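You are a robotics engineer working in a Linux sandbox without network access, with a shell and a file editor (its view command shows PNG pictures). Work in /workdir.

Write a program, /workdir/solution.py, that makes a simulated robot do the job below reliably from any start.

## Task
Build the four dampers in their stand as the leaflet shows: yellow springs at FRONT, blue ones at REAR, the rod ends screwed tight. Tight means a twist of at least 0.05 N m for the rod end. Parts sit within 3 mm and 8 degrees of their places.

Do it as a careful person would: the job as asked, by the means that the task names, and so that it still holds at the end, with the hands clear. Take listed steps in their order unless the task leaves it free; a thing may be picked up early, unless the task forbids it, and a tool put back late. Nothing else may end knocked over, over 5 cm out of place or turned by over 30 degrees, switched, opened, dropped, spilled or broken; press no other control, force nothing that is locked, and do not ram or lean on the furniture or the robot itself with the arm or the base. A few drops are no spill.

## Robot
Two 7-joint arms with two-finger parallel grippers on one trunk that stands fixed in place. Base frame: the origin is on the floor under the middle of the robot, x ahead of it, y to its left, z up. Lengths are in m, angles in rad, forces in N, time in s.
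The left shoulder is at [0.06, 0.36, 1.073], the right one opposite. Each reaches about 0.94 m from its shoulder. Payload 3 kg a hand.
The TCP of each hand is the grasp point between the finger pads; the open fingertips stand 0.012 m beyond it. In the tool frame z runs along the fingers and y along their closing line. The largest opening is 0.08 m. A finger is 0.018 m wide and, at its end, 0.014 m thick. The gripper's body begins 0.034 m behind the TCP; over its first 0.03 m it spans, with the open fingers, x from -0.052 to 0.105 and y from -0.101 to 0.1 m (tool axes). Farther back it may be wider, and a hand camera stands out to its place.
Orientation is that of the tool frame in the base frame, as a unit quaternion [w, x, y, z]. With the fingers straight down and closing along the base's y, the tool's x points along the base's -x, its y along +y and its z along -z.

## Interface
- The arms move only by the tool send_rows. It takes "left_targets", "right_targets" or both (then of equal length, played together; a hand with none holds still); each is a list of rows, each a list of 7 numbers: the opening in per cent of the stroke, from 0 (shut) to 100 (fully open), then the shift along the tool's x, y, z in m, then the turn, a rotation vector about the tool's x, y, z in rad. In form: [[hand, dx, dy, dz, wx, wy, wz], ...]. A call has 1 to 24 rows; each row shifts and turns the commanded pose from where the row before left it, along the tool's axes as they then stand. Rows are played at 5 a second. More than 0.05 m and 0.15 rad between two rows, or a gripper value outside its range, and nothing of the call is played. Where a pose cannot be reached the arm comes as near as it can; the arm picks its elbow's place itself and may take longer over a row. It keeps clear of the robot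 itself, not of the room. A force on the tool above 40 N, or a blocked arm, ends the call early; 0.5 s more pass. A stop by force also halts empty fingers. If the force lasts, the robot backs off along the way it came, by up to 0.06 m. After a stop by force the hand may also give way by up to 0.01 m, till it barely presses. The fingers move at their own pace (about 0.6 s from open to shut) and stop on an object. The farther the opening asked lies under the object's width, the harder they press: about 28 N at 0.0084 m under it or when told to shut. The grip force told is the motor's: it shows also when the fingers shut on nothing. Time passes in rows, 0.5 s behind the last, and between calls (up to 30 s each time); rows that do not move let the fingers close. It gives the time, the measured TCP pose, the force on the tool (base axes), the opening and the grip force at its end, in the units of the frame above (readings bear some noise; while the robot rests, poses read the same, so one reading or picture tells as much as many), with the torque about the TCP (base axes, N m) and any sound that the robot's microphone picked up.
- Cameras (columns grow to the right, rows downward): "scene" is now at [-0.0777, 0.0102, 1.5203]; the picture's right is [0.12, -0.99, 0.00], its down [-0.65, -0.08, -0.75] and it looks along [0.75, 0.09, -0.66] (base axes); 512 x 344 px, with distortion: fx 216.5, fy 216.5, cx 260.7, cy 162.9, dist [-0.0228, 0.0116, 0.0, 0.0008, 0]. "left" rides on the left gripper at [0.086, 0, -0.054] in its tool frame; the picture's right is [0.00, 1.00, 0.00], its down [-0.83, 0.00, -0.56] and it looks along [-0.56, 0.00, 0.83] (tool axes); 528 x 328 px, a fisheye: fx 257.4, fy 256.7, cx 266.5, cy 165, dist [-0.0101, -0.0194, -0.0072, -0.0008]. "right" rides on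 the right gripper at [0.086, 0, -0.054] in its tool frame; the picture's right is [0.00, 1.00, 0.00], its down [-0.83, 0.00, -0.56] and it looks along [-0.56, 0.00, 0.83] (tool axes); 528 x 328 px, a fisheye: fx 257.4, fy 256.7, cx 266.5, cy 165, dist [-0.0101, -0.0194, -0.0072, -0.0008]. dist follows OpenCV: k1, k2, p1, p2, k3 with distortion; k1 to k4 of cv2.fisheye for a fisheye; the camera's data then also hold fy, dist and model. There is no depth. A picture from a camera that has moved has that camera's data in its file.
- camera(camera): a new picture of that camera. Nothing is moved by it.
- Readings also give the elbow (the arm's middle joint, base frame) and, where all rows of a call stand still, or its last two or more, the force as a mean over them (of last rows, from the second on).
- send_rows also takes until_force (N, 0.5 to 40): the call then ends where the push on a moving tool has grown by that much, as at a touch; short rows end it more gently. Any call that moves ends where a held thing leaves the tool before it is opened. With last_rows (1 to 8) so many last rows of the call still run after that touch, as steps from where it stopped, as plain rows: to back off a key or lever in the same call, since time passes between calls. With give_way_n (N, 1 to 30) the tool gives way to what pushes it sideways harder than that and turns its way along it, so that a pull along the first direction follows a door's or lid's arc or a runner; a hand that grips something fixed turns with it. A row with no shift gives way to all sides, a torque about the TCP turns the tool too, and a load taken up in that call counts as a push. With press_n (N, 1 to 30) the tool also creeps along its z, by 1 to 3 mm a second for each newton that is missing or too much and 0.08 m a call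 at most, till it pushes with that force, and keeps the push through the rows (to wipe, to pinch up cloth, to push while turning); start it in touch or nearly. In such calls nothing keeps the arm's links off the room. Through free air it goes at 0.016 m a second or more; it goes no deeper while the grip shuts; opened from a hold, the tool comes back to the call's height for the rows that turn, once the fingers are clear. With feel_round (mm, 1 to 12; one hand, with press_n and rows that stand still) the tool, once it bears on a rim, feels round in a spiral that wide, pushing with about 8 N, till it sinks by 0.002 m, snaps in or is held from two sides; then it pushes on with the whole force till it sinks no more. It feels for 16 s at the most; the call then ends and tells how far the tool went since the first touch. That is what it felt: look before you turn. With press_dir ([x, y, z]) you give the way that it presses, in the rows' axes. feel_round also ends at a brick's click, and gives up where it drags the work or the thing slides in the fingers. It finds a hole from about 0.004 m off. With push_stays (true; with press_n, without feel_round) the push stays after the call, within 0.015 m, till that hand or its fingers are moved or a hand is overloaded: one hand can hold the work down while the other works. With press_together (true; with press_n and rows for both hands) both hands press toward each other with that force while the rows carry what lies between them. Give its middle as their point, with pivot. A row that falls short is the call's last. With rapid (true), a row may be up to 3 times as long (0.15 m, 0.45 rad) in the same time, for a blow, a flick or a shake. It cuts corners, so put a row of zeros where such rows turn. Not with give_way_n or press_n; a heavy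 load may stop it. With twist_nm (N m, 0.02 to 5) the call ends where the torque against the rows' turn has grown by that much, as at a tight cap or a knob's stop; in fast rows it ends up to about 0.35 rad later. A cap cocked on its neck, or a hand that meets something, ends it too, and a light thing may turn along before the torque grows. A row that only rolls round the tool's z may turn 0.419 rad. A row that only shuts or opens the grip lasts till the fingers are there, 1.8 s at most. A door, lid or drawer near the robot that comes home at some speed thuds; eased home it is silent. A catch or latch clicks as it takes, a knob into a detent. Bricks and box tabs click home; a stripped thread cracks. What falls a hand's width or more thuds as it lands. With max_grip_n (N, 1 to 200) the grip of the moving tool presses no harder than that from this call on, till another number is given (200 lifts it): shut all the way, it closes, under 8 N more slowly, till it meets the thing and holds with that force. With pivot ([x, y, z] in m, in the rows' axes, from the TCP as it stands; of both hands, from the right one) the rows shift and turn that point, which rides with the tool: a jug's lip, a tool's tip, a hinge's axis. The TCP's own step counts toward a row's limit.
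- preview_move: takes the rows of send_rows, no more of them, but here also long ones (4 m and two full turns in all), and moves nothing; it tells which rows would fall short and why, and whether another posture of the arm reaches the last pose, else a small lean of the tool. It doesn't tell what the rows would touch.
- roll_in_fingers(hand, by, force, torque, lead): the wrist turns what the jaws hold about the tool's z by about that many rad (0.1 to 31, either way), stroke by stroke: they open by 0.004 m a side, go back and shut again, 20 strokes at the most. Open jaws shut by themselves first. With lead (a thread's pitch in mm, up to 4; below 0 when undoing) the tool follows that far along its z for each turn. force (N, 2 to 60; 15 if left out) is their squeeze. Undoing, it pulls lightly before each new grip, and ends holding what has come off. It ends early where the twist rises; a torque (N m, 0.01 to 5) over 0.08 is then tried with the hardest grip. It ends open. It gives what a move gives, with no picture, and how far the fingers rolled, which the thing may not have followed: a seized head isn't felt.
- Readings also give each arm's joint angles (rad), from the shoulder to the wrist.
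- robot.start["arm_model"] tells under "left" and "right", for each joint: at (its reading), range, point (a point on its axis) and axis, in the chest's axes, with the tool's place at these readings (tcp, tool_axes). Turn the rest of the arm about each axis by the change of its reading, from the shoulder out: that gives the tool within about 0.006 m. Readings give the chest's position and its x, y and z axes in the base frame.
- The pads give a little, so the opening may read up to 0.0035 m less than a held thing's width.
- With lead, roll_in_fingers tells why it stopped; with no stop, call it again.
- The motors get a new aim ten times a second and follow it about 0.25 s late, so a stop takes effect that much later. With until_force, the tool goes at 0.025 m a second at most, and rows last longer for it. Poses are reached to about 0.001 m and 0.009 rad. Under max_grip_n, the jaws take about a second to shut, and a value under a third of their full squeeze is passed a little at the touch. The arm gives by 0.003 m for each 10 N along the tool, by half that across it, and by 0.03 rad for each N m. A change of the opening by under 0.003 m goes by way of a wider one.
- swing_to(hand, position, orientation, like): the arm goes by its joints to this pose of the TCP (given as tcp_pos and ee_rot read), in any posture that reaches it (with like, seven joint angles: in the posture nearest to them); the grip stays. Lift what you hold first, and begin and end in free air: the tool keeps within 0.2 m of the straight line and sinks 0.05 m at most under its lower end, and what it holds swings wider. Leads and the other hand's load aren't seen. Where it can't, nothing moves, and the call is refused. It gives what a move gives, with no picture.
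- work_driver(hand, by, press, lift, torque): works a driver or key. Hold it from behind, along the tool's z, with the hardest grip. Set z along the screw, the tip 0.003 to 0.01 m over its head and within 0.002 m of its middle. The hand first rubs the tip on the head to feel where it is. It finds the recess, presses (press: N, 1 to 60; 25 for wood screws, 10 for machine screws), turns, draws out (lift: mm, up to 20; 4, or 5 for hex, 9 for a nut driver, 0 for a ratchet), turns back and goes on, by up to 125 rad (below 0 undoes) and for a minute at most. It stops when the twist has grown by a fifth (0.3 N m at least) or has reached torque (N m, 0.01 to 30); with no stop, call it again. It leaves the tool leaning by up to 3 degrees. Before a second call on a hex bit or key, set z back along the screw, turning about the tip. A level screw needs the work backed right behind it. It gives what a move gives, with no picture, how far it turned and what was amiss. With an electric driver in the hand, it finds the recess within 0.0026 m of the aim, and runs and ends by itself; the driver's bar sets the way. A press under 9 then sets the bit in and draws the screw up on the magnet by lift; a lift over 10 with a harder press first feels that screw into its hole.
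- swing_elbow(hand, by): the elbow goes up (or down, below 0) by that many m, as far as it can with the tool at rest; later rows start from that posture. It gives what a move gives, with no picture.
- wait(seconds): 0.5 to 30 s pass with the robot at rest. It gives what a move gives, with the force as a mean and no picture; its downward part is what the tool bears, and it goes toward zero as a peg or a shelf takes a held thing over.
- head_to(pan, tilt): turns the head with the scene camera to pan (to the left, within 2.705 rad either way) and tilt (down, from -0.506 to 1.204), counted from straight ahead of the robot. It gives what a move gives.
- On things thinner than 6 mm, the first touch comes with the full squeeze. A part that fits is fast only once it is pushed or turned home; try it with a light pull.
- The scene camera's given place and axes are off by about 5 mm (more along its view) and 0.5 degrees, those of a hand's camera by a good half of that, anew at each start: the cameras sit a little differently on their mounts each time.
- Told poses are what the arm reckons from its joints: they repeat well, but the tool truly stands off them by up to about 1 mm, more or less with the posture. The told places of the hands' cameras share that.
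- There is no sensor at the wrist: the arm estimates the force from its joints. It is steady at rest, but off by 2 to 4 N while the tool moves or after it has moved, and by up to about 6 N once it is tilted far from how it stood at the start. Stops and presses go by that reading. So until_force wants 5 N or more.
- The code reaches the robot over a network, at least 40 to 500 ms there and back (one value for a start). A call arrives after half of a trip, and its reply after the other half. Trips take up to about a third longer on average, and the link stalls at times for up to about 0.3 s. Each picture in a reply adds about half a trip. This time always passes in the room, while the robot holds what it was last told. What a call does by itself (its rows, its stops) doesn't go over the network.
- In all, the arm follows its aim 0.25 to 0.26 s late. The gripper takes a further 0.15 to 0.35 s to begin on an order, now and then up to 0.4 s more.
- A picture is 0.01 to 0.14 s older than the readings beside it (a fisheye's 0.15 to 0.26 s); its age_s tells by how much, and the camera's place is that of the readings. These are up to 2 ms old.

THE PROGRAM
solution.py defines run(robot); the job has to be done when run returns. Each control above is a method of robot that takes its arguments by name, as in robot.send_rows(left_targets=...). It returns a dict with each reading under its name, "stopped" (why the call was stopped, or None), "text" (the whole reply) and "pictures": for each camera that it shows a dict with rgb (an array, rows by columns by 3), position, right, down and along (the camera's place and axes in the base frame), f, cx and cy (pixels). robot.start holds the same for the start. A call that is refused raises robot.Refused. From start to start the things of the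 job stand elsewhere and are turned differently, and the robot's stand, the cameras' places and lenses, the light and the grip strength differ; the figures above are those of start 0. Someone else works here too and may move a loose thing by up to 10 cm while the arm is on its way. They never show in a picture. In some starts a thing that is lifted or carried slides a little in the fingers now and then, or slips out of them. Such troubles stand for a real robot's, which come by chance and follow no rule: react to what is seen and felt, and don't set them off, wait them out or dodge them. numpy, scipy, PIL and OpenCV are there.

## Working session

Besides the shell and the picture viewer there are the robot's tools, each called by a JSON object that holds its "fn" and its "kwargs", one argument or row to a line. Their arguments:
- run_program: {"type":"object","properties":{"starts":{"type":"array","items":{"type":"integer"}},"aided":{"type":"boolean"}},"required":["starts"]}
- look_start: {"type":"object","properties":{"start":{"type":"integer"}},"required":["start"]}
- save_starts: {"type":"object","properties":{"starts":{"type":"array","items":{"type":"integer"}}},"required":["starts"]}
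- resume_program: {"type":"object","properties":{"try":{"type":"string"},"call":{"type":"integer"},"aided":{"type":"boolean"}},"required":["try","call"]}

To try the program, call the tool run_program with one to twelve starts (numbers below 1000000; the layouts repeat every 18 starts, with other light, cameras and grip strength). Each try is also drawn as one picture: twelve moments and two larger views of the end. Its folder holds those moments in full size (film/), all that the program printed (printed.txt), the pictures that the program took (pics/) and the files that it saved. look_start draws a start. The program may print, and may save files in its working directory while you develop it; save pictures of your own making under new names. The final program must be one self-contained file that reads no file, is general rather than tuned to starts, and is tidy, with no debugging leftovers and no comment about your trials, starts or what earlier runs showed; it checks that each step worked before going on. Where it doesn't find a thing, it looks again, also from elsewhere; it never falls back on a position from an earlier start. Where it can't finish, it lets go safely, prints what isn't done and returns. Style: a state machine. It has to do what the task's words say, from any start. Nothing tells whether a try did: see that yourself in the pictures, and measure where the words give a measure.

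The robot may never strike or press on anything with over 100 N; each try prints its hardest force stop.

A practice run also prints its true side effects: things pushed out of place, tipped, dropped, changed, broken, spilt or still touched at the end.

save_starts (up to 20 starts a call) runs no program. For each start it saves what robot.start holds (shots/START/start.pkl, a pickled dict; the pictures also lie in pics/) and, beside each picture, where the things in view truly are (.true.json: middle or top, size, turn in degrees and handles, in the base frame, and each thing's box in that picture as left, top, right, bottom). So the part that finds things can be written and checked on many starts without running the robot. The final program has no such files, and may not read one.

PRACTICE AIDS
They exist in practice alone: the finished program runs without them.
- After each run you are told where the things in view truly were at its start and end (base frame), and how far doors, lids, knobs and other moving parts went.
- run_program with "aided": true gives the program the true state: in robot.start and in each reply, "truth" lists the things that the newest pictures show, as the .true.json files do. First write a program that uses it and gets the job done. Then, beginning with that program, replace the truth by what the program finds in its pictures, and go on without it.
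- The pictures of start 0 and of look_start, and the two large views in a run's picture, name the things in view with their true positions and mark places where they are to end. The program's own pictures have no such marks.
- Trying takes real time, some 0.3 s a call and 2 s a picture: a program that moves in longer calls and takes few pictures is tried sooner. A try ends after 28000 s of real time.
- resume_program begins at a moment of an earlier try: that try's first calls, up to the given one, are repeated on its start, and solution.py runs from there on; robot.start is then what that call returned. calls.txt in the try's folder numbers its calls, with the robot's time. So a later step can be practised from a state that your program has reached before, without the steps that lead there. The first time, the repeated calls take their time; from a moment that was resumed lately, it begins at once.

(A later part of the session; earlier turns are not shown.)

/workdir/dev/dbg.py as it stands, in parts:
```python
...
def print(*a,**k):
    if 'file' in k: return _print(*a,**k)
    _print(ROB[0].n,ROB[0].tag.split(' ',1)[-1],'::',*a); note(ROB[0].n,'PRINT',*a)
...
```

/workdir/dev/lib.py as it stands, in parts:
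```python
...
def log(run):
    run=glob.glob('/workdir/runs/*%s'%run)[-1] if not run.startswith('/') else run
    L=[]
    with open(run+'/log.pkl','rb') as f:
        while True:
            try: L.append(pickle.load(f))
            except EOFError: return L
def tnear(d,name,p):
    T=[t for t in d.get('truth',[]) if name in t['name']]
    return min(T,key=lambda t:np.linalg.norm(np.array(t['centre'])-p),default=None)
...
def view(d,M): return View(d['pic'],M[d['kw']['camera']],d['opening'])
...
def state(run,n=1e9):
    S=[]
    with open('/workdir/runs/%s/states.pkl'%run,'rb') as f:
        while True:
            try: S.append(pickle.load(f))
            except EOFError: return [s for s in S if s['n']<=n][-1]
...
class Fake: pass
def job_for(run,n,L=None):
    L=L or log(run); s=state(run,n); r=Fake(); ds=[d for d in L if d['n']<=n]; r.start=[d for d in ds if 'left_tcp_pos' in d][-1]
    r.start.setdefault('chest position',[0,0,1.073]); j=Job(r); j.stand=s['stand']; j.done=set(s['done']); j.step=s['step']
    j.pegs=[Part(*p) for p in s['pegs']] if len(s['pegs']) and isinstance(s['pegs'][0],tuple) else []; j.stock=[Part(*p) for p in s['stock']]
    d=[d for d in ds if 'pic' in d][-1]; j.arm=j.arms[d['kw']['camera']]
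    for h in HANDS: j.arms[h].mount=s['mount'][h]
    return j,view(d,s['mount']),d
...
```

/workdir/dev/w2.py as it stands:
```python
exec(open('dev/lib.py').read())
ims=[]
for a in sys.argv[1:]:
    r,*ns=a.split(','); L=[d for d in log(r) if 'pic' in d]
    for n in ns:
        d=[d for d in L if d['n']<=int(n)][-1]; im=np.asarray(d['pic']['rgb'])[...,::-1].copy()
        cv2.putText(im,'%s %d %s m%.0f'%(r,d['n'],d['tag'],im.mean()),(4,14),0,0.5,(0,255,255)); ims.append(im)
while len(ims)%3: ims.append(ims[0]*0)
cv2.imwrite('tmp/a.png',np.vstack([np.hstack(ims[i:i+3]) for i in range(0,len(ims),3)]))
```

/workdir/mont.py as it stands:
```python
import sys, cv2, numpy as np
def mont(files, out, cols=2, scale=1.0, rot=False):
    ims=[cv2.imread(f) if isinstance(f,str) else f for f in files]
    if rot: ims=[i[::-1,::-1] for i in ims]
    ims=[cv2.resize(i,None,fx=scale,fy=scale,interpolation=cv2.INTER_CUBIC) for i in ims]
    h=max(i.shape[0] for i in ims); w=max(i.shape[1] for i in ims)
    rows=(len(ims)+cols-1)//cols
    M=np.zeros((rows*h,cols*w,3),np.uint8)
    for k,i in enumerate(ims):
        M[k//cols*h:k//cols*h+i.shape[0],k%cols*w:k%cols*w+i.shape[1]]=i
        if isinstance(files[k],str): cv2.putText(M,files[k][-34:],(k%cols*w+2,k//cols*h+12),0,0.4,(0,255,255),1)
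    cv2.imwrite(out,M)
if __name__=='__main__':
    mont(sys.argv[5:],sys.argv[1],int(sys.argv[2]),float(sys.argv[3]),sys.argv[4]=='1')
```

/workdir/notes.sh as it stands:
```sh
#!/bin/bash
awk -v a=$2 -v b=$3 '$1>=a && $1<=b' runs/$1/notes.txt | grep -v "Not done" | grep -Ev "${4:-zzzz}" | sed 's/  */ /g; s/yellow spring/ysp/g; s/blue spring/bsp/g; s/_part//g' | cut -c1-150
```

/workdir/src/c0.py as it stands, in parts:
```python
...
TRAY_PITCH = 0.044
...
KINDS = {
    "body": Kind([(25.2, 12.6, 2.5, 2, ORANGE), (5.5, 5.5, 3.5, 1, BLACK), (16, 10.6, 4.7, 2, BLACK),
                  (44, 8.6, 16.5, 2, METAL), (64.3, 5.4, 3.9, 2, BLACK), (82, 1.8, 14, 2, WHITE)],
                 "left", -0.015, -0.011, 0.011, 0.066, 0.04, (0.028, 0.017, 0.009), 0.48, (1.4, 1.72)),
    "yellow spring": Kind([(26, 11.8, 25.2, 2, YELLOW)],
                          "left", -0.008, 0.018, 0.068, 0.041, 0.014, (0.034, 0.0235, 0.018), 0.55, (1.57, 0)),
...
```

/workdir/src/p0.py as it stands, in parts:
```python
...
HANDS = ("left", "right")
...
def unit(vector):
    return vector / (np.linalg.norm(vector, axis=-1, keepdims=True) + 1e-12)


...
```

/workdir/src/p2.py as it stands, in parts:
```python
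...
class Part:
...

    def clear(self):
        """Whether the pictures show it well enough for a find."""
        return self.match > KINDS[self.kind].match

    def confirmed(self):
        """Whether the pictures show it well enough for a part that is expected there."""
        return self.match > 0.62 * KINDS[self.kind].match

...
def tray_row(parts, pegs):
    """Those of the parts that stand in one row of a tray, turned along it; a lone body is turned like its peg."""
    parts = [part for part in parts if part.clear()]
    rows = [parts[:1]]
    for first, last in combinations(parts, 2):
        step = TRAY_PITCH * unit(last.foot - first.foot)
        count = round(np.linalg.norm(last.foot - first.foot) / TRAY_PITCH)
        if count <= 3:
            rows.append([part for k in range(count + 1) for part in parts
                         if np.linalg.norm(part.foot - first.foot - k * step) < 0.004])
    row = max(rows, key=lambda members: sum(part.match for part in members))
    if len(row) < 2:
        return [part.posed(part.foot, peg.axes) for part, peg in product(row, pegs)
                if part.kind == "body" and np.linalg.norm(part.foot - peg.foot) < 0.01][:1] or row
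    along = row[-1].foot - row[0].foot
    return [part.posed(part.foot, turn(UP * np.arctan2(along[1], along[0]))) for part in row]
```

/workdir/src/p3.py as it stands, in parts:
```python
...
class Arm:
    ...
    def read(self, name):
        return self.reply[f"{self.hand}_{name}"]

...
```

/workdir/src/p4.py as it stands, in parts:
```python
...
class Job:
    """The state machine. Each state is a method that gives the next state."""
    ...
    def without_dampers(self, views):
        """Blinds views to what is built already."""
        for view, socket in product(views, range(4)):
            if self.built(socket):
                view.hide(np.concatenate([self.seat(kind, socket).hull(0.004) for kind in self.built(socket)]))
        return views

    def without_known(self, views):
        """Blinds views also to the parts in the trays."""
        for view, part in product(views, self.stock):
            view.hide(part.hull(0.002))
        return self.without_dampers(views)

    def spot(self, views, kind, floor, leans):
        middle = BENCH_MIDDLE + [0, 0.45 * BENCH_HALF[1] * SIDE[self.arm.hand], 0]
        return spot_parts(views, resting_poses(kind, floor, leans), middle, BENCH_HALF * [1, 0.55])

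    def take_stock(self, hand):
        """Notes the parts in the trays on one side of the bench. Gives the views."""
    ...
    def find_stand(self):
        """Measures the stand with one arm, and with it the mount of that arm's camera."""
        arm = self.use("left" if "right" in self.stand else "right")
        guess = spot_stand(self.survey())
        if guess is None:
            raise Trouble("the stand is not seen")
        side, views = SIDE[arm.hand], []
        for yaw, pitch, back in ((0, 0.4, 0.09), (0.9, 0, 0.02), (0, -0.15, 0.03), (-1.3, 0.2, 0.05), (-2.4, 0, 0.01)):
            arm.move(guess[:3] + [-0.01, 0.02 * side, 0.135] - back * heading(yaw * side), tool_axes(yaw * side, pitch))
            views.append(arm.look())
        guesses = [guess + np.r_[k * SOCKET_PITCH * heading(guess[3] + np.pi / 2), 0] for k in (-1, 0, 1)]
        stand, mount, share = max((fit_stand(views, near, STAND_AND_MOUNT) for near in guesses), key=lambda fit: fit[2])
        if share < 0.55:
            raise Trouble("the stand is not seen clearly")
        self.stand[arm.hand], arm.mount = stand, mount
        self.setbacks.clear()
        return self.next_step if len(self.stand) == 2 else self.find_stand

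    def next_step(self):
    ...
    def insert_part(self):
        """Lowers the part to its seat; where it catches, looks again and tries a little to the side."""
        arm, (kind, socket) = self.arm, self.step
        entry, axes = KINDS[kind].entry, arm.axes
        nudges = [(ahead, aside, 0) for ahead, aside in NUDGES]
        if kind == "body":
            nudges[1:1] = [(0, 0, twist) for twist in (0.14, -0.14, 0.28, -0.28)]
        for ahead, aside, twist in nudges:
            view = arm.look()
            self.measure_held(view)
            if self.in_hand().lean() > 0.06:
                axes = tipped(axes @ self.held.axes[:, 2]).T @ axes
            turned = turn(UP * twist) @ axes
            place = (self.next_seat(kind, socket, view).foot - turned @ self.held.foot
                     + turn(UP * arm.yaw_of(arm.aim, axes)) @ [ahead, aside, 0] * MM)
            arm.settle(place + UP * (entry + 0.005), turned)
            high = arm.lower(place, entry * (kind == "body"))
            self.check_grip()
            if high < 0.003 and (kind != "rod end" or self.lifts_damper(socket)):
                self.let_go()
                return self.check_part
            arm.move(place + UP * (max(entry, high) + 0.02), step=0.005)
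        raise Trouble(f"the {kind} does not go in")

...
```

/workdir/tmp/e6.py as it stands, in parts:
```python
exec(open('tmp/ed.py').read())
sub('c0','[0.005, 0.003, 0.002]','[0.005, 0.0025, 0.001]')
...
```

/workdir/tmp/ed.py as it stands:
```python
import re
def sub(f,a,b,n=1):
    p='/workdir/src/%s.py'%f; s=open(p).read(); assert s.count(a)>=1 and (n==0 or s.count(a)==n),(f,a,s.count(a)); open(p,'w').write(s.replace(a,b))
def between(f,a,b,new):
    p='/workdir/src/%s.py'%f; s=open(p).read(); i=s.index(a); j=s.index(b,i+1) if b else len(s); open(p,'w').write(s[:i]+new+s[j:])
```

View /workdir/tmp/a.png

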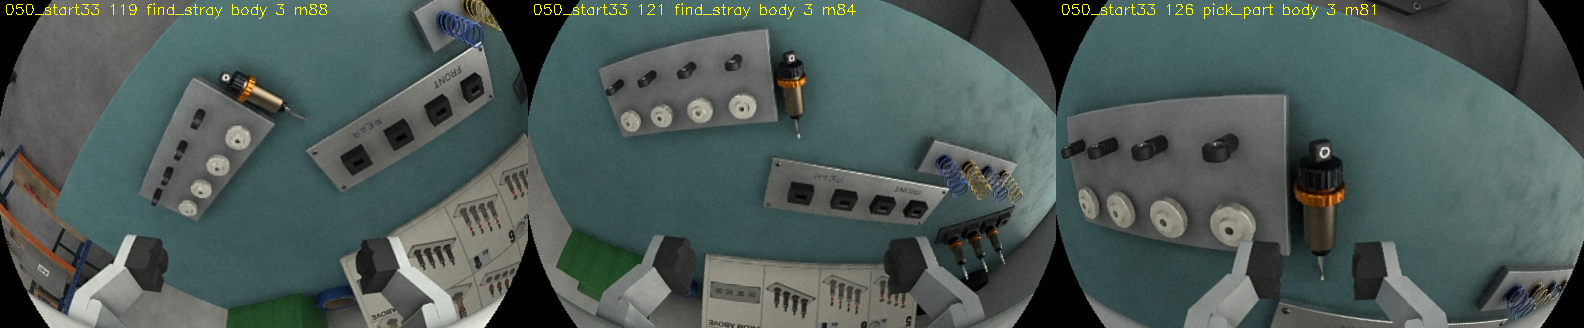

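```bash
cd /workdir && for s in 31 32 33 34; do echo == $s; grep -E "insert_part rod end" runs/050_start$s/notes.txt | grep -E "held|high|next_seat|lifted" | sed 's/insert_part rod end//; s/next_seat fit rod end/cup/; s/yaw.*lean . err.*//' | awk '{ if ($3=="held") printf "\n"; $1=""; printf "%s |", $0}' | tr -s ' ' | cut -c1-170; echo; done; ./notes.sh 050_start34 235 300 xxx | cut -c1-150
```

```text
== 31

 0 held [ 7.1 0.6 17.1] lean 0.2 err [ 1 0 -1] y-149 t1 | 0 cup m 0.97 [766. 118.6 843. ] | 0 high -0.5 | 0 high 0.2 | 0 lifted True |
 1 held [ 3.5 -0.4 17.5] lean 0.2 err [ 1 -1 0] y-143 t10 | 1 cup m 0.96 [764.6 62.6 843.2] | 1 high 3.4 |
 1 held [ 3.4 -0. 17.3] lean 0.4 err [ 0 -1 1] y-143 t10 | 1 cup m 0.88 [764.8 62.9 843.2] | 1 high 3.8 |
 1 held [ 3.5 -0.4 17.3] lean 0.1 err [ 0 -1 0] y-143 t10 | 1 cup m 0.91 [765.1 62.8 843.2] | 1 high 3.6 |
 1 held [ 3.4 -0.3 17.2] lean 0.4 err [ 0 -1 0] y-143 t10 | 1 cup m 0.91 [765.2 62.7 843.3] | 1 high 4.0 |
 1 held [ 3.4 -0.1 17.3] lean 0.4 err [ 1 -1 1] y-143 t10 | 1 cup m 0.93 [764.9 62.8 843.4] | 1 high 3.5 |
 1 held [ 3.6 0. 17.3] lean 0.2 err [ 0 -1 0] y-143 t10 | 1 cup m 0.95 [764.9 62.9 843.3] | 1 high 3.8 |
 1 held [ 3.5 -0.3 17.2] lean 0.3 err [ 1 -2 0] y-143 t10 | 1 cup m 0.95 [765.1 62.9 843.2] | 1 high 1.2 | 1 high 0.0 | 1 lifted True |
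 2 held [ 1.6 0.4 16.7] lean 0.1 err [ 0 -1 0] y11 t0 | 2 cup m 0.99 [764.9 6.7 843.2] | 2 high 0.0 | 2 high -0.1 | 2 lifted True |
 3 held [-0.2 0.3 15.9] lean 0.6 err [ 0 0 -1] y-167 t0 | 3 cup m 0.99 [765.1 -49.6 843.2] | 3 high -0.7 | 3 high 0.1 | 3 lifted True |

== 32

 0 held [ 7.1 0.6 17. ] lean 0.2 err [1 2 1] y-150 t0 | 0 cup m 0.97 [766.5 120.2 843.3] | 0 high 0.6 | 0 high -0.3 | 0 lifted True |
 1 held [ 3.2 0.7 17.1] lean 0.3 err [2 2 0] y-150 t0 | 1 cup m 0.95 [765.9 63.7 843.3] | 1 high -0.8 | 1 high -0.1 | 1 lifted True |
 2 held [ 1.4 0.5 16.6] lean 0.5 err [2 1 0] y-169 t0 | 2 cup m 1.00 [765.4 7.8 843.4] | 2 high -0.6 | 2 high -0.1 | 2 lifted True |
 3 held [-0.3 0.5 15.9] lean 0.6 err [ 2 1 -1] y180 t0 | 3 cup m 1.00 [765.7 -48.1 843.5] | 3 high -0.7 | 3 high 0.0 | 3 lifted True |

== 33

 0 held [ 6.8 -1. 16.1] lean 0.2 err [ 0 -1 1] y-149 t1 | 0 cup m 0.99 [767.1 118.7 843.4] | 0 high 3.9 |
 0 held [ 7.2 -0.4 17.1] lean 0.2 err [1 0 0] y-149 t1 | 0 cup m 0.99 [767. 119.1 843.4] | 0 high 2.9 | 0 lifted False |
 0 held [ 7.1 -0.1 17. ] lean 0.1 err [0 0 0] y-149 t1 | 0 cup m 0.99 [766.6 119.1 843.2] | 0 high 0.1 | 0 high 0.1 | 0 lifted True |
 1 held [ 3.4 -0.2 17.2] lean 0.3 err [ 2 1 -2] y29 t0 | 1 cup m 0.97 [766.9 62.4 843.3] | 1 high -0.9 | 1 high -0.3 | 1 lifted True |
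 2 held [ 1.7 -0.3 16.7] lean 0.2 err [1 0 0] y11 t2 | 2 cup m 0.98 [765.8 6.4 843.2] | 2 high -0.0 | 2 high -0.1 | 2 lifted True |
 3 held [-0.3 -0.5 15.9] lean 0.5 err [ 2 -1 -1] y0 t1 | 3 cup m 1.00 [765.9 -49.6 843.5] | 3 high -0.8 | 3 high -0.1 | 3 lifted True |

== 34

 0 held [ 7.5 0. 17.5] lean 0.5 err [2 0 0] y27 t1 | 0 cup m 0.60 [764.8 119.6 843.3] | 0 high -0.2 | 0 high 0.0 | 0 lifted True |
 1 held [ 3.3 -0. 17.1] lean 0.5 err [ 2 1 -1] y30 t0 | 1 cup m 0.74 [764.7 62.4 843.3] | 1 high -1.1 | 1 high -0.1 | 1 lifted True |
 2 held [ 1.7 -0. 16.7] lean 0.1 err [ 1 0 -1] y11 t0 | 2 cup m 0.63 [763.9 6.5 843.2] | 2 high -0.4 | 2 high 0.0 | 2 lifted True |
 3 held [-0.4 -0. 15.9] lean 0.8 err [ 1 0 -1] y0 t0 | 3 cup m 0.79 [764.4 -49.9 843.4] | 3 high -0.6 | 3 high 0.1 | 3 lifted True |

239 insert bsp 2 find_in_fingers fit bsp m 0.90 [765.8 5.8 876.3] yaw -60 lean 0 err [ 1 -1 0] y-60 t0
239 insert bsp 2 held [ 4. 0.3 41.8] lean 0.3 err [ 1 -1 0] y-60 t0
242 insert bsp 2 high -0.0
246 check bsp 2 check bes bsp m 1.00 [765.4 4.5 777.2] yaw 90 lean 0 err [ 0 -2 -1] y-60 t0
267 find_stray cup 0 measure_stray fit cup m 0.45 [924.6 3.1 772.1] yaw -76 lean 100 err [214 132 13] y-61 t0
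273 find_stray cup 0 measure_stray fit cup m 0.51 [619.9 -86. 758.8] yaw -151 lean 90 err [-54 -31 1] y-61 t0
279 find_stray cup 0 measure_stray fit cup m 0.48 [613.2 -68.6 740.8] yaw 168 lean 0 err [-56 -11 -11] y-61 t0
293 find_stray cup 0 measure_stray fit cup m 0.65 [608.1 304.1 750.7] yaw -149 lean 101 err [-66 359 -9] y-61 t0
299 find_stray cup 0 measure_stray fit cup m 0.46 [608.6 303.6 756.4] yaw -149 lean 82 err [-66 358 -1] y-61 t0
```

```bash
cd /workdir && ./notes.sh 050_start34 300 345 xxx | cut -c1-150; cat > tmp/t.py <<'E'
exec(open('dev/lib.py').read())
L=log('050_start34'); j,v,d=job_for('050_start34',260,L); s=state('050_start34',260)
ds=[d for d in L if 'pic' in d and 246<d['n']<258][:3]; V=j.without_dampers([view(d,s['mount']) for d in ds]); j.arm=j.arms['right']
for kind in ('cup','rod end'):
    P=j.spot(V,kind,j.stand['right'][2]+KINDS[kind].tray,[0]); print([(p.foot*1e3,round(p.match,2)) for p in P])
print([d['n'] for d in ds])
E
python3 tmp/t.py; python3 dev/w2.py 050_start34,251,253,255,312,322,328; sed -n 1,90p src/p1.py
```

```text
305 find_stray cup 0 measure_stray fit cup m 0.62 [697.7 170.3 754. ] yaw -139 lean 87 err [ 24 224 -4] y-61 t0
310 pick cup 0 pick fit cup m 0.93 [ 733.8 -173.5 751.8] yaw 118 lean 0 err [1 0 0] y-61 t0
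315 pick cup 0 GRASP carry right [ 733.8 -173.5 751.8] cost 1.5 open 34 -11/22 30/22 [765.1 117.3 826.1] w 24.1
322 insert cup 0 find_in_fingers fit cup m 0.29 [765.8 118.3 875.8] yaw 160 lean 1 err [ 1 0 -1] y-20 t2
322 insert cup 0 held [ 6.8 -0. 14.7] lean 0.5 err [ 0 0 -1] y-20 t2
324 insert cup 0 high 2.0
328 check cup 0 check bes cup m 0.66 [763.1 119.2 827.3] yaw 90 lean 0 err [-2 1 2] y-62 t0
332 pick cup 1 pick fit cup m 0.93 [ 712.5 -135.2 752. ] yaw 118 lean 0 err [0 0 0] y-61 t0
336 pick cup 1 GRASP carry right [ 712.5 -135.2 752. ] cost 0.8 open 34 -11/11 29/11 [764.8 62.4 826. ] w 24.1
343 insert cup 1 find_in_fingers fit cup m 0.53 [764. 63.5 877.1] yaw 160 lean 0 err [0 1 0] y-20 t1
343 insert cup 1 held [ 3. 0.9 14.1] lean 0.5 err [0 1 0] y-20 t1
[(array([ 732.8 , -173.94,  752.33]), np.float64(0.97)), (array([ 711.35, -135.4 ,  752.47]), np.float64(0.92)), (array([689.94, -97.04, 752.76]), np.float64(0.78)), (array([668.87, -57.96, 752.44]), np.float64(0.7)), (array([613.84, -76.7 , 751.94]), np.float64(0.63)), (array([894.5 ,  54.62, 752.08]), np.float64(0.57)), (array([728.64,  36.46, 752.11]), np.float64(0.55)), (array([746.5 , -25.02, 751.62]), np.float64(0.51)), (array([728.51,   0.05, 752.  ]), np.float64(0.49)), (array([747.89,  83.4 , 751.91]), np.float64(0.48)), (array([ 690.2 , -215.45,  751.86]), np.float64(0.47)), (array([880.44,  31.82, 751.98]), np.float64(0.47)), (array([863.45,   2.85, 751.85]), np.float64(0.46)), (array([727.31, -70.64, 751.9 ]), np.float64(0.45)), (array([784.62, -48.99, 752.24]), np.float64(0.4)), (array([780.11, -78.35, 751.8 ]), np.float64(0.38))]
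[(array([ 651.56, -118.84,  752.03]), np.float64(0.93)), (array([630.42, -80.32, 752.05]), np.float64(0.89)), (array([ 693.75, -196.12,  752.04]), np.float64(0.88)), (array([ 672.77, -157.12,  752.17]), np.float64(0.84)), (array([913.99,  11.67, 752.28]), np.float64(0.79)), (array([915.04, -96.28, 752.4 ]), np.float64(0.68)), (array([883.66,  -9.04, 752.57]), np.float64(0.65)), (array([755.27, -41.14, 751.77]), np.float64(0.63)), (array([753.77,  -6.5 , 751.92]), np.float64(0.63)), (array([755.46,  47.39, 752.  ]), np.float64(0.63)), (array([ 851.5 , -249.45,  751.73]), np.float64(0.52)), (array([669.52, -75.05, 752.3 ]), np.float64(0.5)), (array([ 695.35, -231.85,  751.98]), np.float64(0.49)), (array([ 693.93, -114.34,  751.99]), np.float64(0.48)), (array([ 714.26, -152.01,  751.86]), np.float64(0.47)), (array([ 731.  , -212.65,  751.89]), np.float64(0.47)), (array([ 859.45, -134.91,  751.86]), np.float64(0.47)), (array([876.46, -32.18, 751.99]), np.float64(0.46)), (array([915.46,  46.11, 752.31]), np.float64(0.46)), (array([ 734.49, -190.83,  752.21]), np.float64(0.44)), (array([888.47,  70.31, 752.2 ]), np.float64(0.37)), (array([ 618.59, -125.7 ,  751.93]), np.float64(0.33)), (array([606.46, -93.85, 752.12]), np.float64(0.28)), (array([840.21,  81.75, 751.93]), np.float64(0.26)), (array([836.67,  35.35, 752.01]), np.float64(0.14))]
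[251, 253, 255]
# ---------------------------------------------------------------- pictures

def colour_maps(image):
    """For each of the parts' colours, a picture of how much each pixel is like it."""
    light = image.mean(-1) / (image.mean() + 10)
    red, green, blue = np.moveaxis(image / (image.sum(-1, keepdims=True) + 30), -1, 0)
    tints = (red - green - 0.05, green - blue - np.abs(red - green) - 0.03, blue - green - 0.06)
    return [-light, light, *(np.clip(6 * tint, 0, 1) for tint in tints), light, light]


class View:
    """A fisheye picture of a hand camera. mount corrects the camera's told place and axes."""

    def __init__(self, picture, mount, opening):
        self.image = cv2.GaussianBlur(np.asarray(picture["rgb"], np.float32), (0, 0), 0.6)
        left, _, right = np.linalg.svd(np.array([picture[k] for k in ("right", "down", "along")]).T)
        self.told_axes = left @ right
        self.told_place = np.array(picture["position"], float)
        self.focal = np.array([picture["f"], picture["fy"]])
        self.centre = np.array([picture["cx"], picture["cy"]])
        self.lens = np.r_[np.array(picture["dist"])[::-1], 1.0]
        self.opening = opening
        self.remount(mount)
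        self.maps = colour_maps(self.image)
        self.hidden = np.zeros(self.image.shape[:2], np.uint8)

    def remount(self, mount):
        self.mount = mount
        self.place = self.told_place + self.told_axes @ mount[:3]
        self.axes = self.told_axes @ turn(mount[3:])

    def project(self, points):
        local = (points - self.place) @ self.axes
        aside = np.hypot(local[..., 0], local[..., 1]) + 1e-12
        angle = np.arctan2(aside, local[..., 2])
        bent = angle * np.polyval(self.lens, np.minimum(angle, 1.25) ** 2)
        return local[..., :2] * (bent / aside)[..., None] * self.focal + self.centre

    def hide(self, points):
        """Blinds the view to the patch that these points cover."""
        cv2.fillConvexPoly(self.hidden, cv2.convexHull(self.project(points).round().astype(np.int32)), 1)

    def sees(self, points):
        """Whether the points are in the picture, and neither hidden nor behind a finger."""
        pixel = self.project(points)
        size = np.array(self.image.shape[1::-1])
        framed = ((pixel > 3) & (pixel < size - 4)).all(-1)
        framed &= self.hidden.T[tuple(np.moveaxis(np.clip(pixel + 0.5, 0, size - 1).astype(int), -1, 0))] == 0
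        framed &= np.linalg.norm((pixel - self.centre) / self.focal, axis=-1) < 0.98
        ray = (points - self.place) @ self.told_axes @ CAMERA_AXES.T
        eye = CAMERA_PLACE + CAMERA_AXES @ self.told_axes.T @ (self.place - self.told_place)
        for face in (0.0095, -0.0095):
            share = (face - eye[0]) / np.minimum(ray[..., 0], -1e-6)
            across = np.abs(eye[1] + share * ray[..., 1]) - self.opening / 2
            depth = eye[2] + share * ray[..., 2]
            framed &= ~((share < 1) & (depth < 0.014) & (across > -0.001)
                        & (across < 0.017 + np.maximum(-depth, 0)))
        return framed

    def sample(self, pixels, colours, method=cv2.INTER_LINEAR):
        """The colour maps at an array of pixels; colours is one colour, or one for each row."""
        colours = np.broadcast_to(colours, len(pixels))
        values = np.zeros(pixels.shape[:2], np.float32)
        for colour in np.unique(colours):
            values[colours == colour] = cv2.remap(self.maps[colour], pixels[colours == colour].astype(np.float32),
                                                  None, method, borderMode=cv2.BORDER_REPLICATE)
        return values

    def edge_pixels(self, points, tangents, outward):
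        """Where edge points lie in the picture, and the outward normals there."""
        pixel = self.project(points)
        along = self.project(points + 1e-4 * tangents) - pixel
        normal = unit(np.c_[-along[:, 1], along[:, 0]])
        normal[((self.project(points + 1e-4 * outward) - pixel) * normal).sum(1) < 0] *= -1
        return pixel, normal

    def find_edges(self, points, tangents, outward, colours, reach):
        """Looks across the expected edges for the end of their colours. Gives pixels, normals and weights."""
        pixel, normal = self.edge_pixels(points, tangents, outward)
        offsets = np.arange(-reach - 1, reach + 1.01, 0.25)
        line = self.sample(pixel[:, None] + offsets[:, None] * normal[:, None], colours, cv2.INTER_CUBIC)
        coils = np.isin(colours, (YELLOW, BLUE))  # the gaps between a spring's coils are filled
        line[coils] = np.maximum.accumulate(cv2.dilate(line * coils[:, None], np.ones((5, 1)))[coils, ::-1], 1)[:, ::-1]
        slope = line[:, :-4] - line[:, 4:]
        slope[colours == METAL] = np.abs(slope[colours == METAL])
        before, middle, after = slope[:, :-2], slope[:, 1:-1], slope[:, 2:]
        peaks = middle * ((middle >= before) & (middle >= after))
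        best = np.arange(len(pixel)), peaks.argmax(1)
        bend = np.minimum(before[best] - 2 * middle[best] + after[best], -1e-9)
        shift = offsets[3:-3][best[1]] + np.clip((before[best] - after[best]) / bend / 8, -0.25, 0.25)
```

View /workdir/tmp/a.png

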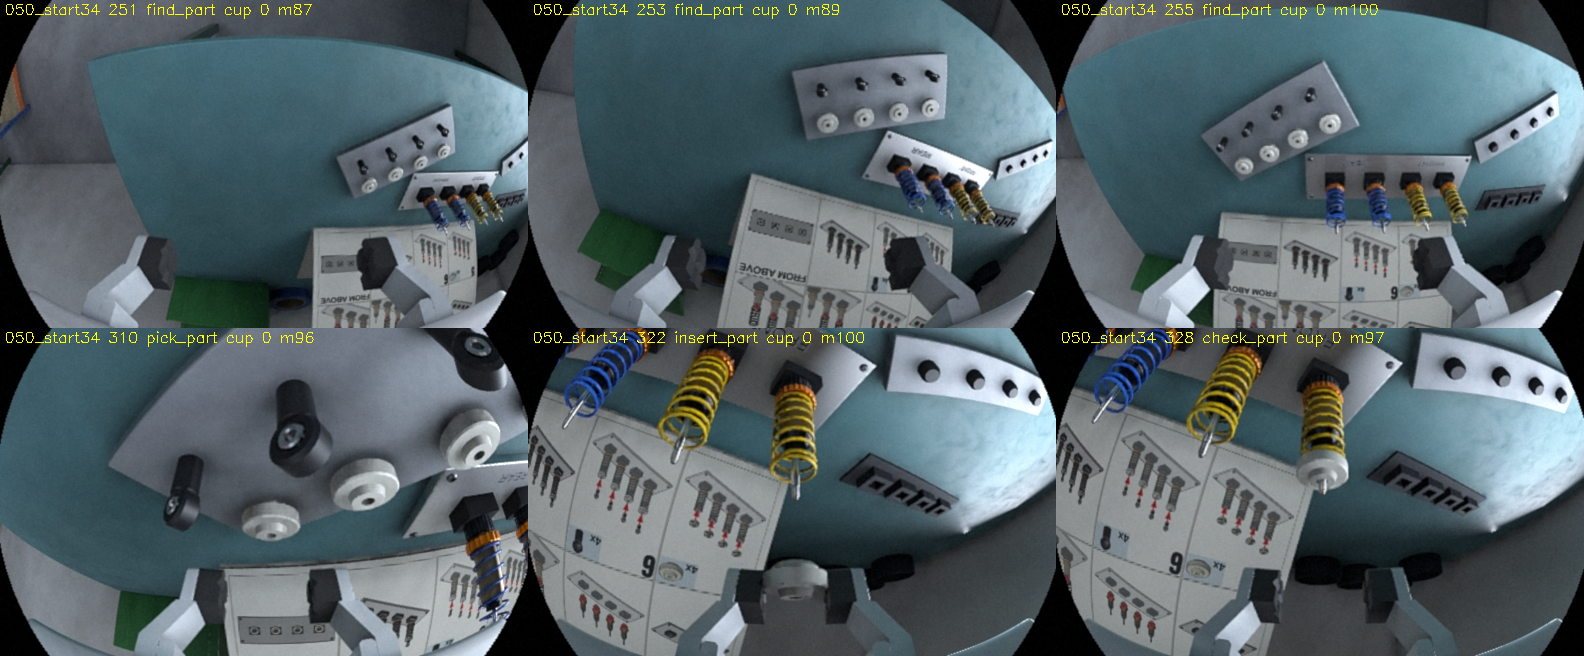

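```bash
cd /workdir && grep -h "cup . high" runs/050*/notes.txt runs/046*/notes.txt | awk '{printf "%s@%s:%s ", $4,$1,$6}'; echo; cat > tmp/t.py <<'E'
exec(open('dev/lib.py').read())
for r in ('050_start34','050_start31'):
  L=log(r)
  for d in L:
    if d['tag'] in('insert_part cup 0','insert_part cup 1') and d['call']!='camera':
        p=np.array(d['right_tcp_pos']); t=tnear(d,'cup',p); b=tnear(d,'body',p)
        print(d['n'],len(d['kw']['right_targets']),p*1e3,d['right_contact_force'],np.array(t['centre'])*1e3,t['tilt'],b['tilt'],(d['stopped'] or '')[:20])
E
python3 tmp/t.py
```

```text
0@292:0.5 1@315:0.5 2@338:-0.8 3@359:2.6 0@273:0.4 1@294:1.3 2@316:-0.2 3@337:2.1 0@571:-0.3 1@595:0.9 2@616:2.3 3@638:-0.2 0@324:2.0 1@346:0.5 2@368:0.6 3@390:0.4 0@293:-0.4 1@317:-1.4 2@343:-2.0 3@364:1.9 0@261:-0.3 1@285:0.1 2@310:-1.3 3@334:-0.9 2@1208:-1.3 3@1232:-1.9 1@661:-1.2 2@684:-0.9 3@706:-0.4 3@1210:2.1 
323 4 [765.4 119.5 867.5] [2.2, -0.6, 1.3] [764. 119. 859.] 2 0 
324 8 [765.8 119.3 844.5] [2.2, 0.0, 5.4] [765. 119. 836.] 2 0 
325 3 [765.8 119.3 844.8] [2.0, 0.9, 2.2] [765. 118. 836.] 2 0 
326 8 [765.8 119.3 844.8] [2.3, 0.0, 1.3] [765. 118. 832.] 0 0 
344 4 [765.5  62.1 866.1] [1.4, 2.3, 1.5] [765.  62. 857.] 1 0 
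345 8 [765.7  62.2 841.3] [1.7, 1.0, 4.7] [765.  62. 833.] 1 0 
346 2 [766.   62.3 841.2] [1.3, -0.8, 5.5] [766.  62. 833.] 1 0 
347 3 [766.1  62.2 841.3] [1.2, -0.7, 0.2] [766.  62. 833.] 1 0 
348 8 [766.1  62.2 841.3] [1.4, -1.4, 0.0] [765.  62. 832.] 0 0 
290 4 [766.1 118.5 868. ] [1.8, -1.7, 1.5] [766. 120. 858.] 3 0 
291 8 [765.8 118.9 843.3] [0.7, -3.4, 3.0] [765. 120. 833.] 3 1 
292 2 [765.8 119.  843.3] [0.5, -3.6, 3.5] [765. 120. 833.] 3 1 
293 3 [765.7 119.  843.4] [0.4, -3.5, 0.2] [765. 120. 833.] 3 1 
294 8 [765.6 119.1 843.4] [0.6, -3.0, -0.9] [766. 119. 832.] 0 0 
312 4 [765.   62.7 866.5] [0.6, 0.0, -1.8] [765.  64. 857.] 1 0 
313 2 [765.5  62.8 866.3] [-0.9, -1.5, -2.2] [765.  64. 857.] 1 0 
314 8 [766.1  62.3 842.5] [-1.9, -1.7, 2.2] [766.  63. 833.] 1 0 
315 2 [766.2  62.2 842.4] [-2.0, -2.2, 4.4] [766.  63. 833.] 1 0 
316 3 [766.2  62.2 842.5] [-1.9, -1.5, 0.5] [766.  63. 833.] 1 0 
317 8 [766.2  62.2 842.5] [-1.8, -1.2, 0.0] [765.  63. 832.] 0 0 
```

```bash
cd /workdir && cat > tmp/e.py <<'E'
exec(open('tmp/ed.py').read())
sub('p4','''            if high < 0.003 and (kind''','''            if high < max(0.003, entry / 3) and (kind''')
sub('p4','''        self.setbacks.clear()
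''','''        self.setbacks.clear()
        self.take_stock(arm.hand)
''')
between('p2','''    parts = [part for part in parts if part.clear()]
''','''    if len(row) < 2:''','''    parts = [part for part in parts if part.clear(0.8)]
    rows = [parts[:1]]
    for first, last in combinations(parts, 2):
        step = TRAY_PITCH * unit(last.foot - first.foot)
        count = round(np.linalg.norm(last.foot - first.foot) / TRAY_PITCH)
        if count <= 3:
            rows.append([part for k in range(count + 1) for part in parts
                         if np.linalg.norm(part.foot - first.foot - k * step) < 0.004])
    # Two clear parts vouch for fainter ones in their row.
    rows = [[part for part in row if part.clear() or sum(other.clear() for other in row) > 1] for row in rows]
    row = max(rows, key=lambda members: sum(part.match for part in members))
''')
sub('p2','''    def clear(self):
        """Whether the pictures show it well enough for a find."""
        return self.match > KINDS[self.kind].match
''','''    def clear(self, share=1.0):
        """Whether the pictures show it well enough for a find, or to a share of that."""
        return self.match > share * KINDS[self.kind].match
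''')
sub('p2','''        return self.match > 0.62 * KINDS[self.kind].match''','''        return self.clear(0.62)''')
E
python3 tmp/e.py; cat > dev/v10.py <<'E'
# stock from the first survey views of each run
exec(open('dev/lib.py').read())
for r in sorted(sum((glob.glob('/workdir/runs/%s*'%p) for p in sys.argv[1:]),[])):
    r=os.path.basename(r); L=log(r)
    if L[0]['n']>1: continue
    s=state(r); o=[]
    for h in HANDS:
        ds=[d for d in L if 'pic' in d and d['kw']['camera']==h][:3]; V=[view(d,s['mount']) for d in ds]
        f=Fake(); f.start=L[0]; f.start.setdefault('chest position',[0,0,1.073]); j=Job(f); j.stand=s['stand']; j.arm=j.arms[h]
        T=[t for d in ds for t in d['truth']]
        for kind in KINDS:
            if KINDS[kind].hand!=h: continue
            A=j.spot(V,kind,j.stand[h][2]+KINDS[kind].tray,[0]); P=tray_row(A,[])
            err=lambda p:min(np.linalg.norm(t['centre'][:2]-p.foot[:2]) for t in T if t['name'].endswith(kind.split()[-1]))
            F=tray_row([p for p in A if err(p)>0.004],[])
            o.append('%s %d%s %.2f F%d %.2f'%(kind[:3],len(P),'!' if any(err(p)>0.004 for p in P) else '',min([p.match for p in P],default=0),len(F),max([p.match for p in F],default=0)))
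    print(r[-7:],*o,sep=' | ')
E
time python3 dev/v10.py 050 047 046
```

```text
start12 | bod 4 0.71 F0 0.00 | yel 2 0.98 F0 0.00 | blu 2 0.89 F0 0.00 | cup 4 0.99 F0 0.00 | rod 4 0.79 F0 0.00
start13 | bod 4! 0.58 F1 0.64 | yel 2 0.76 F0 0.00 | blu 2 0.90 F0 0.00 | cup 4 0.84 F0 0.00 | rod 4! 0.61 F4 0.76
start14 | bod 4 0.58 F0 0.00 | yel 2 0.93 F0 0.00 | blu 2 0.95 F0 0.00 | cup 4 0.98 F0 0.00 | rod 4 0.88 F0 0.00
start15 | bod 4 0.74 F0 0.00 | yel 2 0.95 F0 0.00 | blu 2 0.95 F0 0.00 | cup 4 0.97 F0 0.00 | rod 4! 0.72 F3 0.66
start16 | bod 4 0.67 F0 0.00 | yel 2 0.86 F0 0.00 | blu 2 0.89 F0 0.00 | cup 4 0.75 F0 0.00 | rod 4 0.89 F1 0.66
start17 | bod 4 0.69 F0 0.00 | yel 2 0.96 F0 0.00 | blu 2 0.92 F0 0.00 | cup 4 0.98 F0 0.00 | rod 4 0.90 F0 0.00
start19 | bod 4 0.77 F0 0.00 | yel 2 0.92 F0 0.00 | blu 2 0.92 F0 0.00 | cup 4 1.00 F0 0.00 | rod 4 0.97 F0 0.00
start20 | bod 4 0.61 F0 0.00 | yel 2 0.95 F0 0.00 | blu 2 0.90 F0 0.00 | cup 4 0.96 F0 0.00 | rod 4 0.80 F0 0.00
start21 | bod 4 0.78 F0 0.00 | yel 2 0.93 F0 0.00 | blu 2 0.96 F0 0.00 | cup 4 0.98 F0 0.00 | rod 4 0.95 F0 0.00
start22 | bod 4 0.80 F0 0.00 | yel 2 0.89 F0 0.00 | blu 2 0.95 F0 0.00 | cup 4 0.92 F0 0.00 | rod 4 0.75 F4 0.69
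start31 | bod 4 0.69 F0 0.00 | yel 2 0.83 F0 0.00 | blu 2 0.85 F0 0.00 | cup 4 0.86 F0 0.00 | rod 4 0.78 F0 0.00
start32 | bod 4 0.65 F0 0.00 | yel 2 0.97 F0 0.00 | blu 2 0.94 F0 0.00 | cup 4 0.98 F0 0.00 | rod 4 0.96 F0 0.00
start33 | bod 4 0.77 F0 0.00 | yel 2 0.96 F0 0.00 | blu 2 0.90 F0 0.00 | cup 4 0.98 F0 0.00 | rod 4 0.96 F0 0.00
start34 | bod 4 0.71 F0 0.00 | yel 2 0.89 F0 0.00 | blu 2 0.86 F0 0.00 | cup 4 0.71 F0 0.00 | rod 4 0.88 F1 0.83
real	0m57.568s
user	0m56.308s
sys	0m1.337s
```

```bash
cd /workdir && sed -i "s/            F=tray_row(\[p for p in A if err(p)>0.004\],\[\])/            F=tray_row([p for p in A if err(p)>0.008],[])\n            if F or any(err(p)>0.004 for p in P): print('  ',kind,[(np.round(p.foot[:2]*1e3).tolist(),round(float(p.match),2),int(err(p)*1e3)) for p in P+F])/" dev/v10.py; python3 dev/v10.py 046_start13 046_start15 047_start22 050_start34 047_start16
```

```text
   body [([840.0, 197.0], 0.69, 3), ([853.0, 239.0], 0.66, 2), ([867.0, 281.0], 0.58, 3), ([883.0, 322.0], 0.64, 4)]
   rod end [([691.0, -240.0], 0.76, 44), ([690.0, -198.0], 0.71, 45), ([687.0, -152.0], 0.61, 43), ([685.0, -108.0], 0.67, 43), ([691.0, -240.0], 0.76, 44), ([690.0, -198.0], 0.71, 45), ([687.0, -152.0], 0.61, 43), ([685.0, -108.0], 0.67, 43)]
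start13 | bod 4! 0.58 F0 0.00 | yel 2 0.76 F0 0.00 | blu 2 0.90 F0 0.00 | cup 4 0.84 F0 0.00 | rod 4! 0.61 F4 0.76
   rod end [([614.0, -142.0], 0.87, 5), ([627.0, -180.0], 0.87, 1), ([640.0, -222.0], 0.88, 1), ([652.0, -264.0], 0.72, 0), ([692.0, -267.0], 0.66, 39), ([680.0, -225.0], 0.59, 39), ([666.0, -185.0], 0.64, 38)]
start15 | bod 4 0.74 F0 0.00 | yel 2 0.95 F0 0.00 | blu 2 0.95 F0 0.00 | cup 4 0.97 F0 0.00 | rod 4! 0.72 F3 0.66
   rod end [([694.0, -196.0], 0.97, 1), ([673.0, -157.0], 0.9, 1), ([652.0, -118.0], 0.95, 0), ([631.0, -80.0], 0.89, 0), ([885.0, -8.0], 0.66, 257)]
start16 | bod 4 0.67 F0 0.00 | yel 2 0.86 F0 0.00 | blu 2 0.89 F0 0.00 | cup 4 0.75 F0 0.00 | rod 4 0.89 F1 0.66
   rod end [([622.0, -192.0], 0.97, 1), ([642.0, -231.0], 0.78, 0), ([663.0, -271.0], 0.77, 0), ([683.0, -309.0], 0.75, 1), ([658.0, -188.0], 0.62, 35), ([680.0, -227.0], 0.68, 37), ([695.0, -266.0], 0.69, 32), ([715.0, -304.0], 0.61, 30)]
start22 | bod 4 0.80 F0 0.00 | yel 2 0.89 F0 0.00 | blu 2 0.95 F0 0.00 | cup 4 0.92 F0 0.00 | rod 4 0.75 F4 0.69
   rod end [([630.0, -80.0], 0.93, 1), ([652.0, -118.0], 0.91, 0), ([673.0, -157.0], 0.89, 1), ([694.0, -196.0], 0.88, 1), ([914.0, 11.0], 0.83, 291)]
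start34 | bod 4 0.71 F0 0.00 | yel 2 0.89 F0 0.00 | blu 2 0.86 F0 0.00 | cup 4 0.71 F0 0.00 | rod 4 0.88 F1 0.83
```

```bash
cd /workdir && cat > tmp/t.py <<'E'
exec(open('dev/lib.py').read())
r='046_start13'; L=log(r); s=state(r); h='right'
ds=[d for d in L if 'pic' in d and d['kw']['camera']==h][:3]; V=[view(d,s['mount']) for d in ds]
f=Fake(); f.start=L[0]; f.start.setdefault('chest position',[0,0,1.073]); j=Job(f); j.stand=s['stand']; j.arm=j.arms[h]
for k in range(2):
    A=j.spot(V,'rod end',j.stand[h][2]-.008,[0]); print([(np.round(p.foot[:2]*1e3).tolist(),round(float(p.match),2)) for p in A[:10]])
    j.stock=tray_row(j.spot(V,'cup',j.stand[h][2]-.008,[0]),[]); j.without_known(V)
print([d['n'] for d in ds], s['mount'])
E
python3 tmp/t.py; python3 dev/w2.py 046_start13,4,6,8; sed -n 90,140p src/p1.py
```

```text
[([645.0, -142.0], 0.92), ([648.0, -182.0], 0.88), ([644.0, -94.0], 0.84), ([650.0, -226.0], 0.83), ([691.0, -240.0], 0.76), ([690.0, -198.0], 0.71), ([685.0, -108.0], 0.67), ([687.0, -152.0], 0.61), ([759.0, 47.0], 0.58), ([757.0, -7.0], 0.51)]
[([645.0, -142.0], 0.92), ([648.0, -182.0], 0.88), ([644.0, -94.0], 0.84), ([650.0, -226.0], 0.83), ([689.0, -197.0], 0.67), ([684.0, -107.0], 0.67), ([691.0, -239.0], 0.66), ([689.0, -153.0], 0.62), ([759.0, 47.0], 0.58), ([757.0, -7.0], 0.51)]
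[4, 6, 8] {'left': array([ 0.  ,  0.  , -0.  , -0.01,  0.  ,  0.  ]), 'right': array([ 0.  ,  0.  , -0.  , -0.  ,  0.01, -0.  ])}
        shift = offsets[3:-3][best[1]] + np.clip((before[best] - after[best]) / bend / 8, -0.25, 0.25)
        weight = self.sees(points) * (peaks[best] > 0.025) * np.minimum(peaks[best] / 0.1, 1)
        return pixel + shift[:, None] * normal, normal, weight


def improve(misses, guess, prior, spread, tolerance):
    """Robust least squares on misses(x), in pixels, with a normal prior on x."""
    for _ in range(2):
        now = misses(guess)
        slopes = np.array([(misses(guess + step) - now) / 1e-5 for step in 1e-5 * np.eye(len(guess))]).T
        change = np.zeros(len(guess))
        for _ in range(6):
            weight = 4 / (1 + ((now + slopes @ change) / tolerance) ** 2)
            change = np.linalg.solve(slopes.T * weight @ slopes + np.diag(spread ** -2.0),
                                     (prior - guess) / spread ** 2 - slopes.T @ (weight * now))
        guess = guess + change
    return guess


def table_grid(centre, half, step):
    xs, ys = (np.arange(c - h, c + h + step / 2, step) for c, h in zip(centre, half))
    return np.stack(np.meshgrid(xs, ys, [centre[2]], indexing="ij"), -1)[:, :, 0]


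def blobs(views, grid, colour, size):
    """Where on a level grid the views agree on a patch of this colour, about size wide."""
    cells = round(size / GRID_STEP) | 1
    around = cv2.getStructuringElement(cv2.MORPH_ELLIPSE, (2 * cells + 1,) * 2)
    total, count = np.zeros(grid.shape[:2], np.float32), np.zeros(grid.shape[:2], np.float32)
    for view in views:
        likeness = cv2.blur(view.sample(view.project(grid), colour), (2, 2))
        seen = cv2.erode(view.sees(grid).astype(np.uint8), np.ones((cells, cells)))
        standing_out = np.minimum(cv2.morphologyEx(likeness, cv2.MORPH_TOPHAT, around) / 0.4, 1)
        total += seen * cv2.GaussianBlur(standing_out, (0, 0), cells / 3)
        count += seen
    return total / np.maximum(count, 1.3)


# ---------------------------------------------------------------- the stand

def spot_stand(views):
    """Finds a row of four dark blocks on a lighter plate. Gives [x, y, z, yaw], or None."""
    grid = table_grid(BENCH_MIDDLE + UP * (STAND_HEIGHT - 0.004), BENCH_HALF, GRID_STEP)
    dark = blobs(views, grid, BLACK, 0.022)
    best, found = 0.2, None
    for yaw in np.arange(-0.8, 0.801, 0.02):
        row = np.array([cv2.warpAffine(dark, np.c_[np.eye(2), k * SOCKET_PITCH / GRID_STEP * heading(-yaw)[:2]],
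                                       dark.shape[::-1]) for k in np.arange(-2, 2.1, 0.5)])
        score = (row[1::2] - np.maximum(row[:-1:2], row[2::2])).min(0)
        if score.max() > best:
            best = score.max()
```

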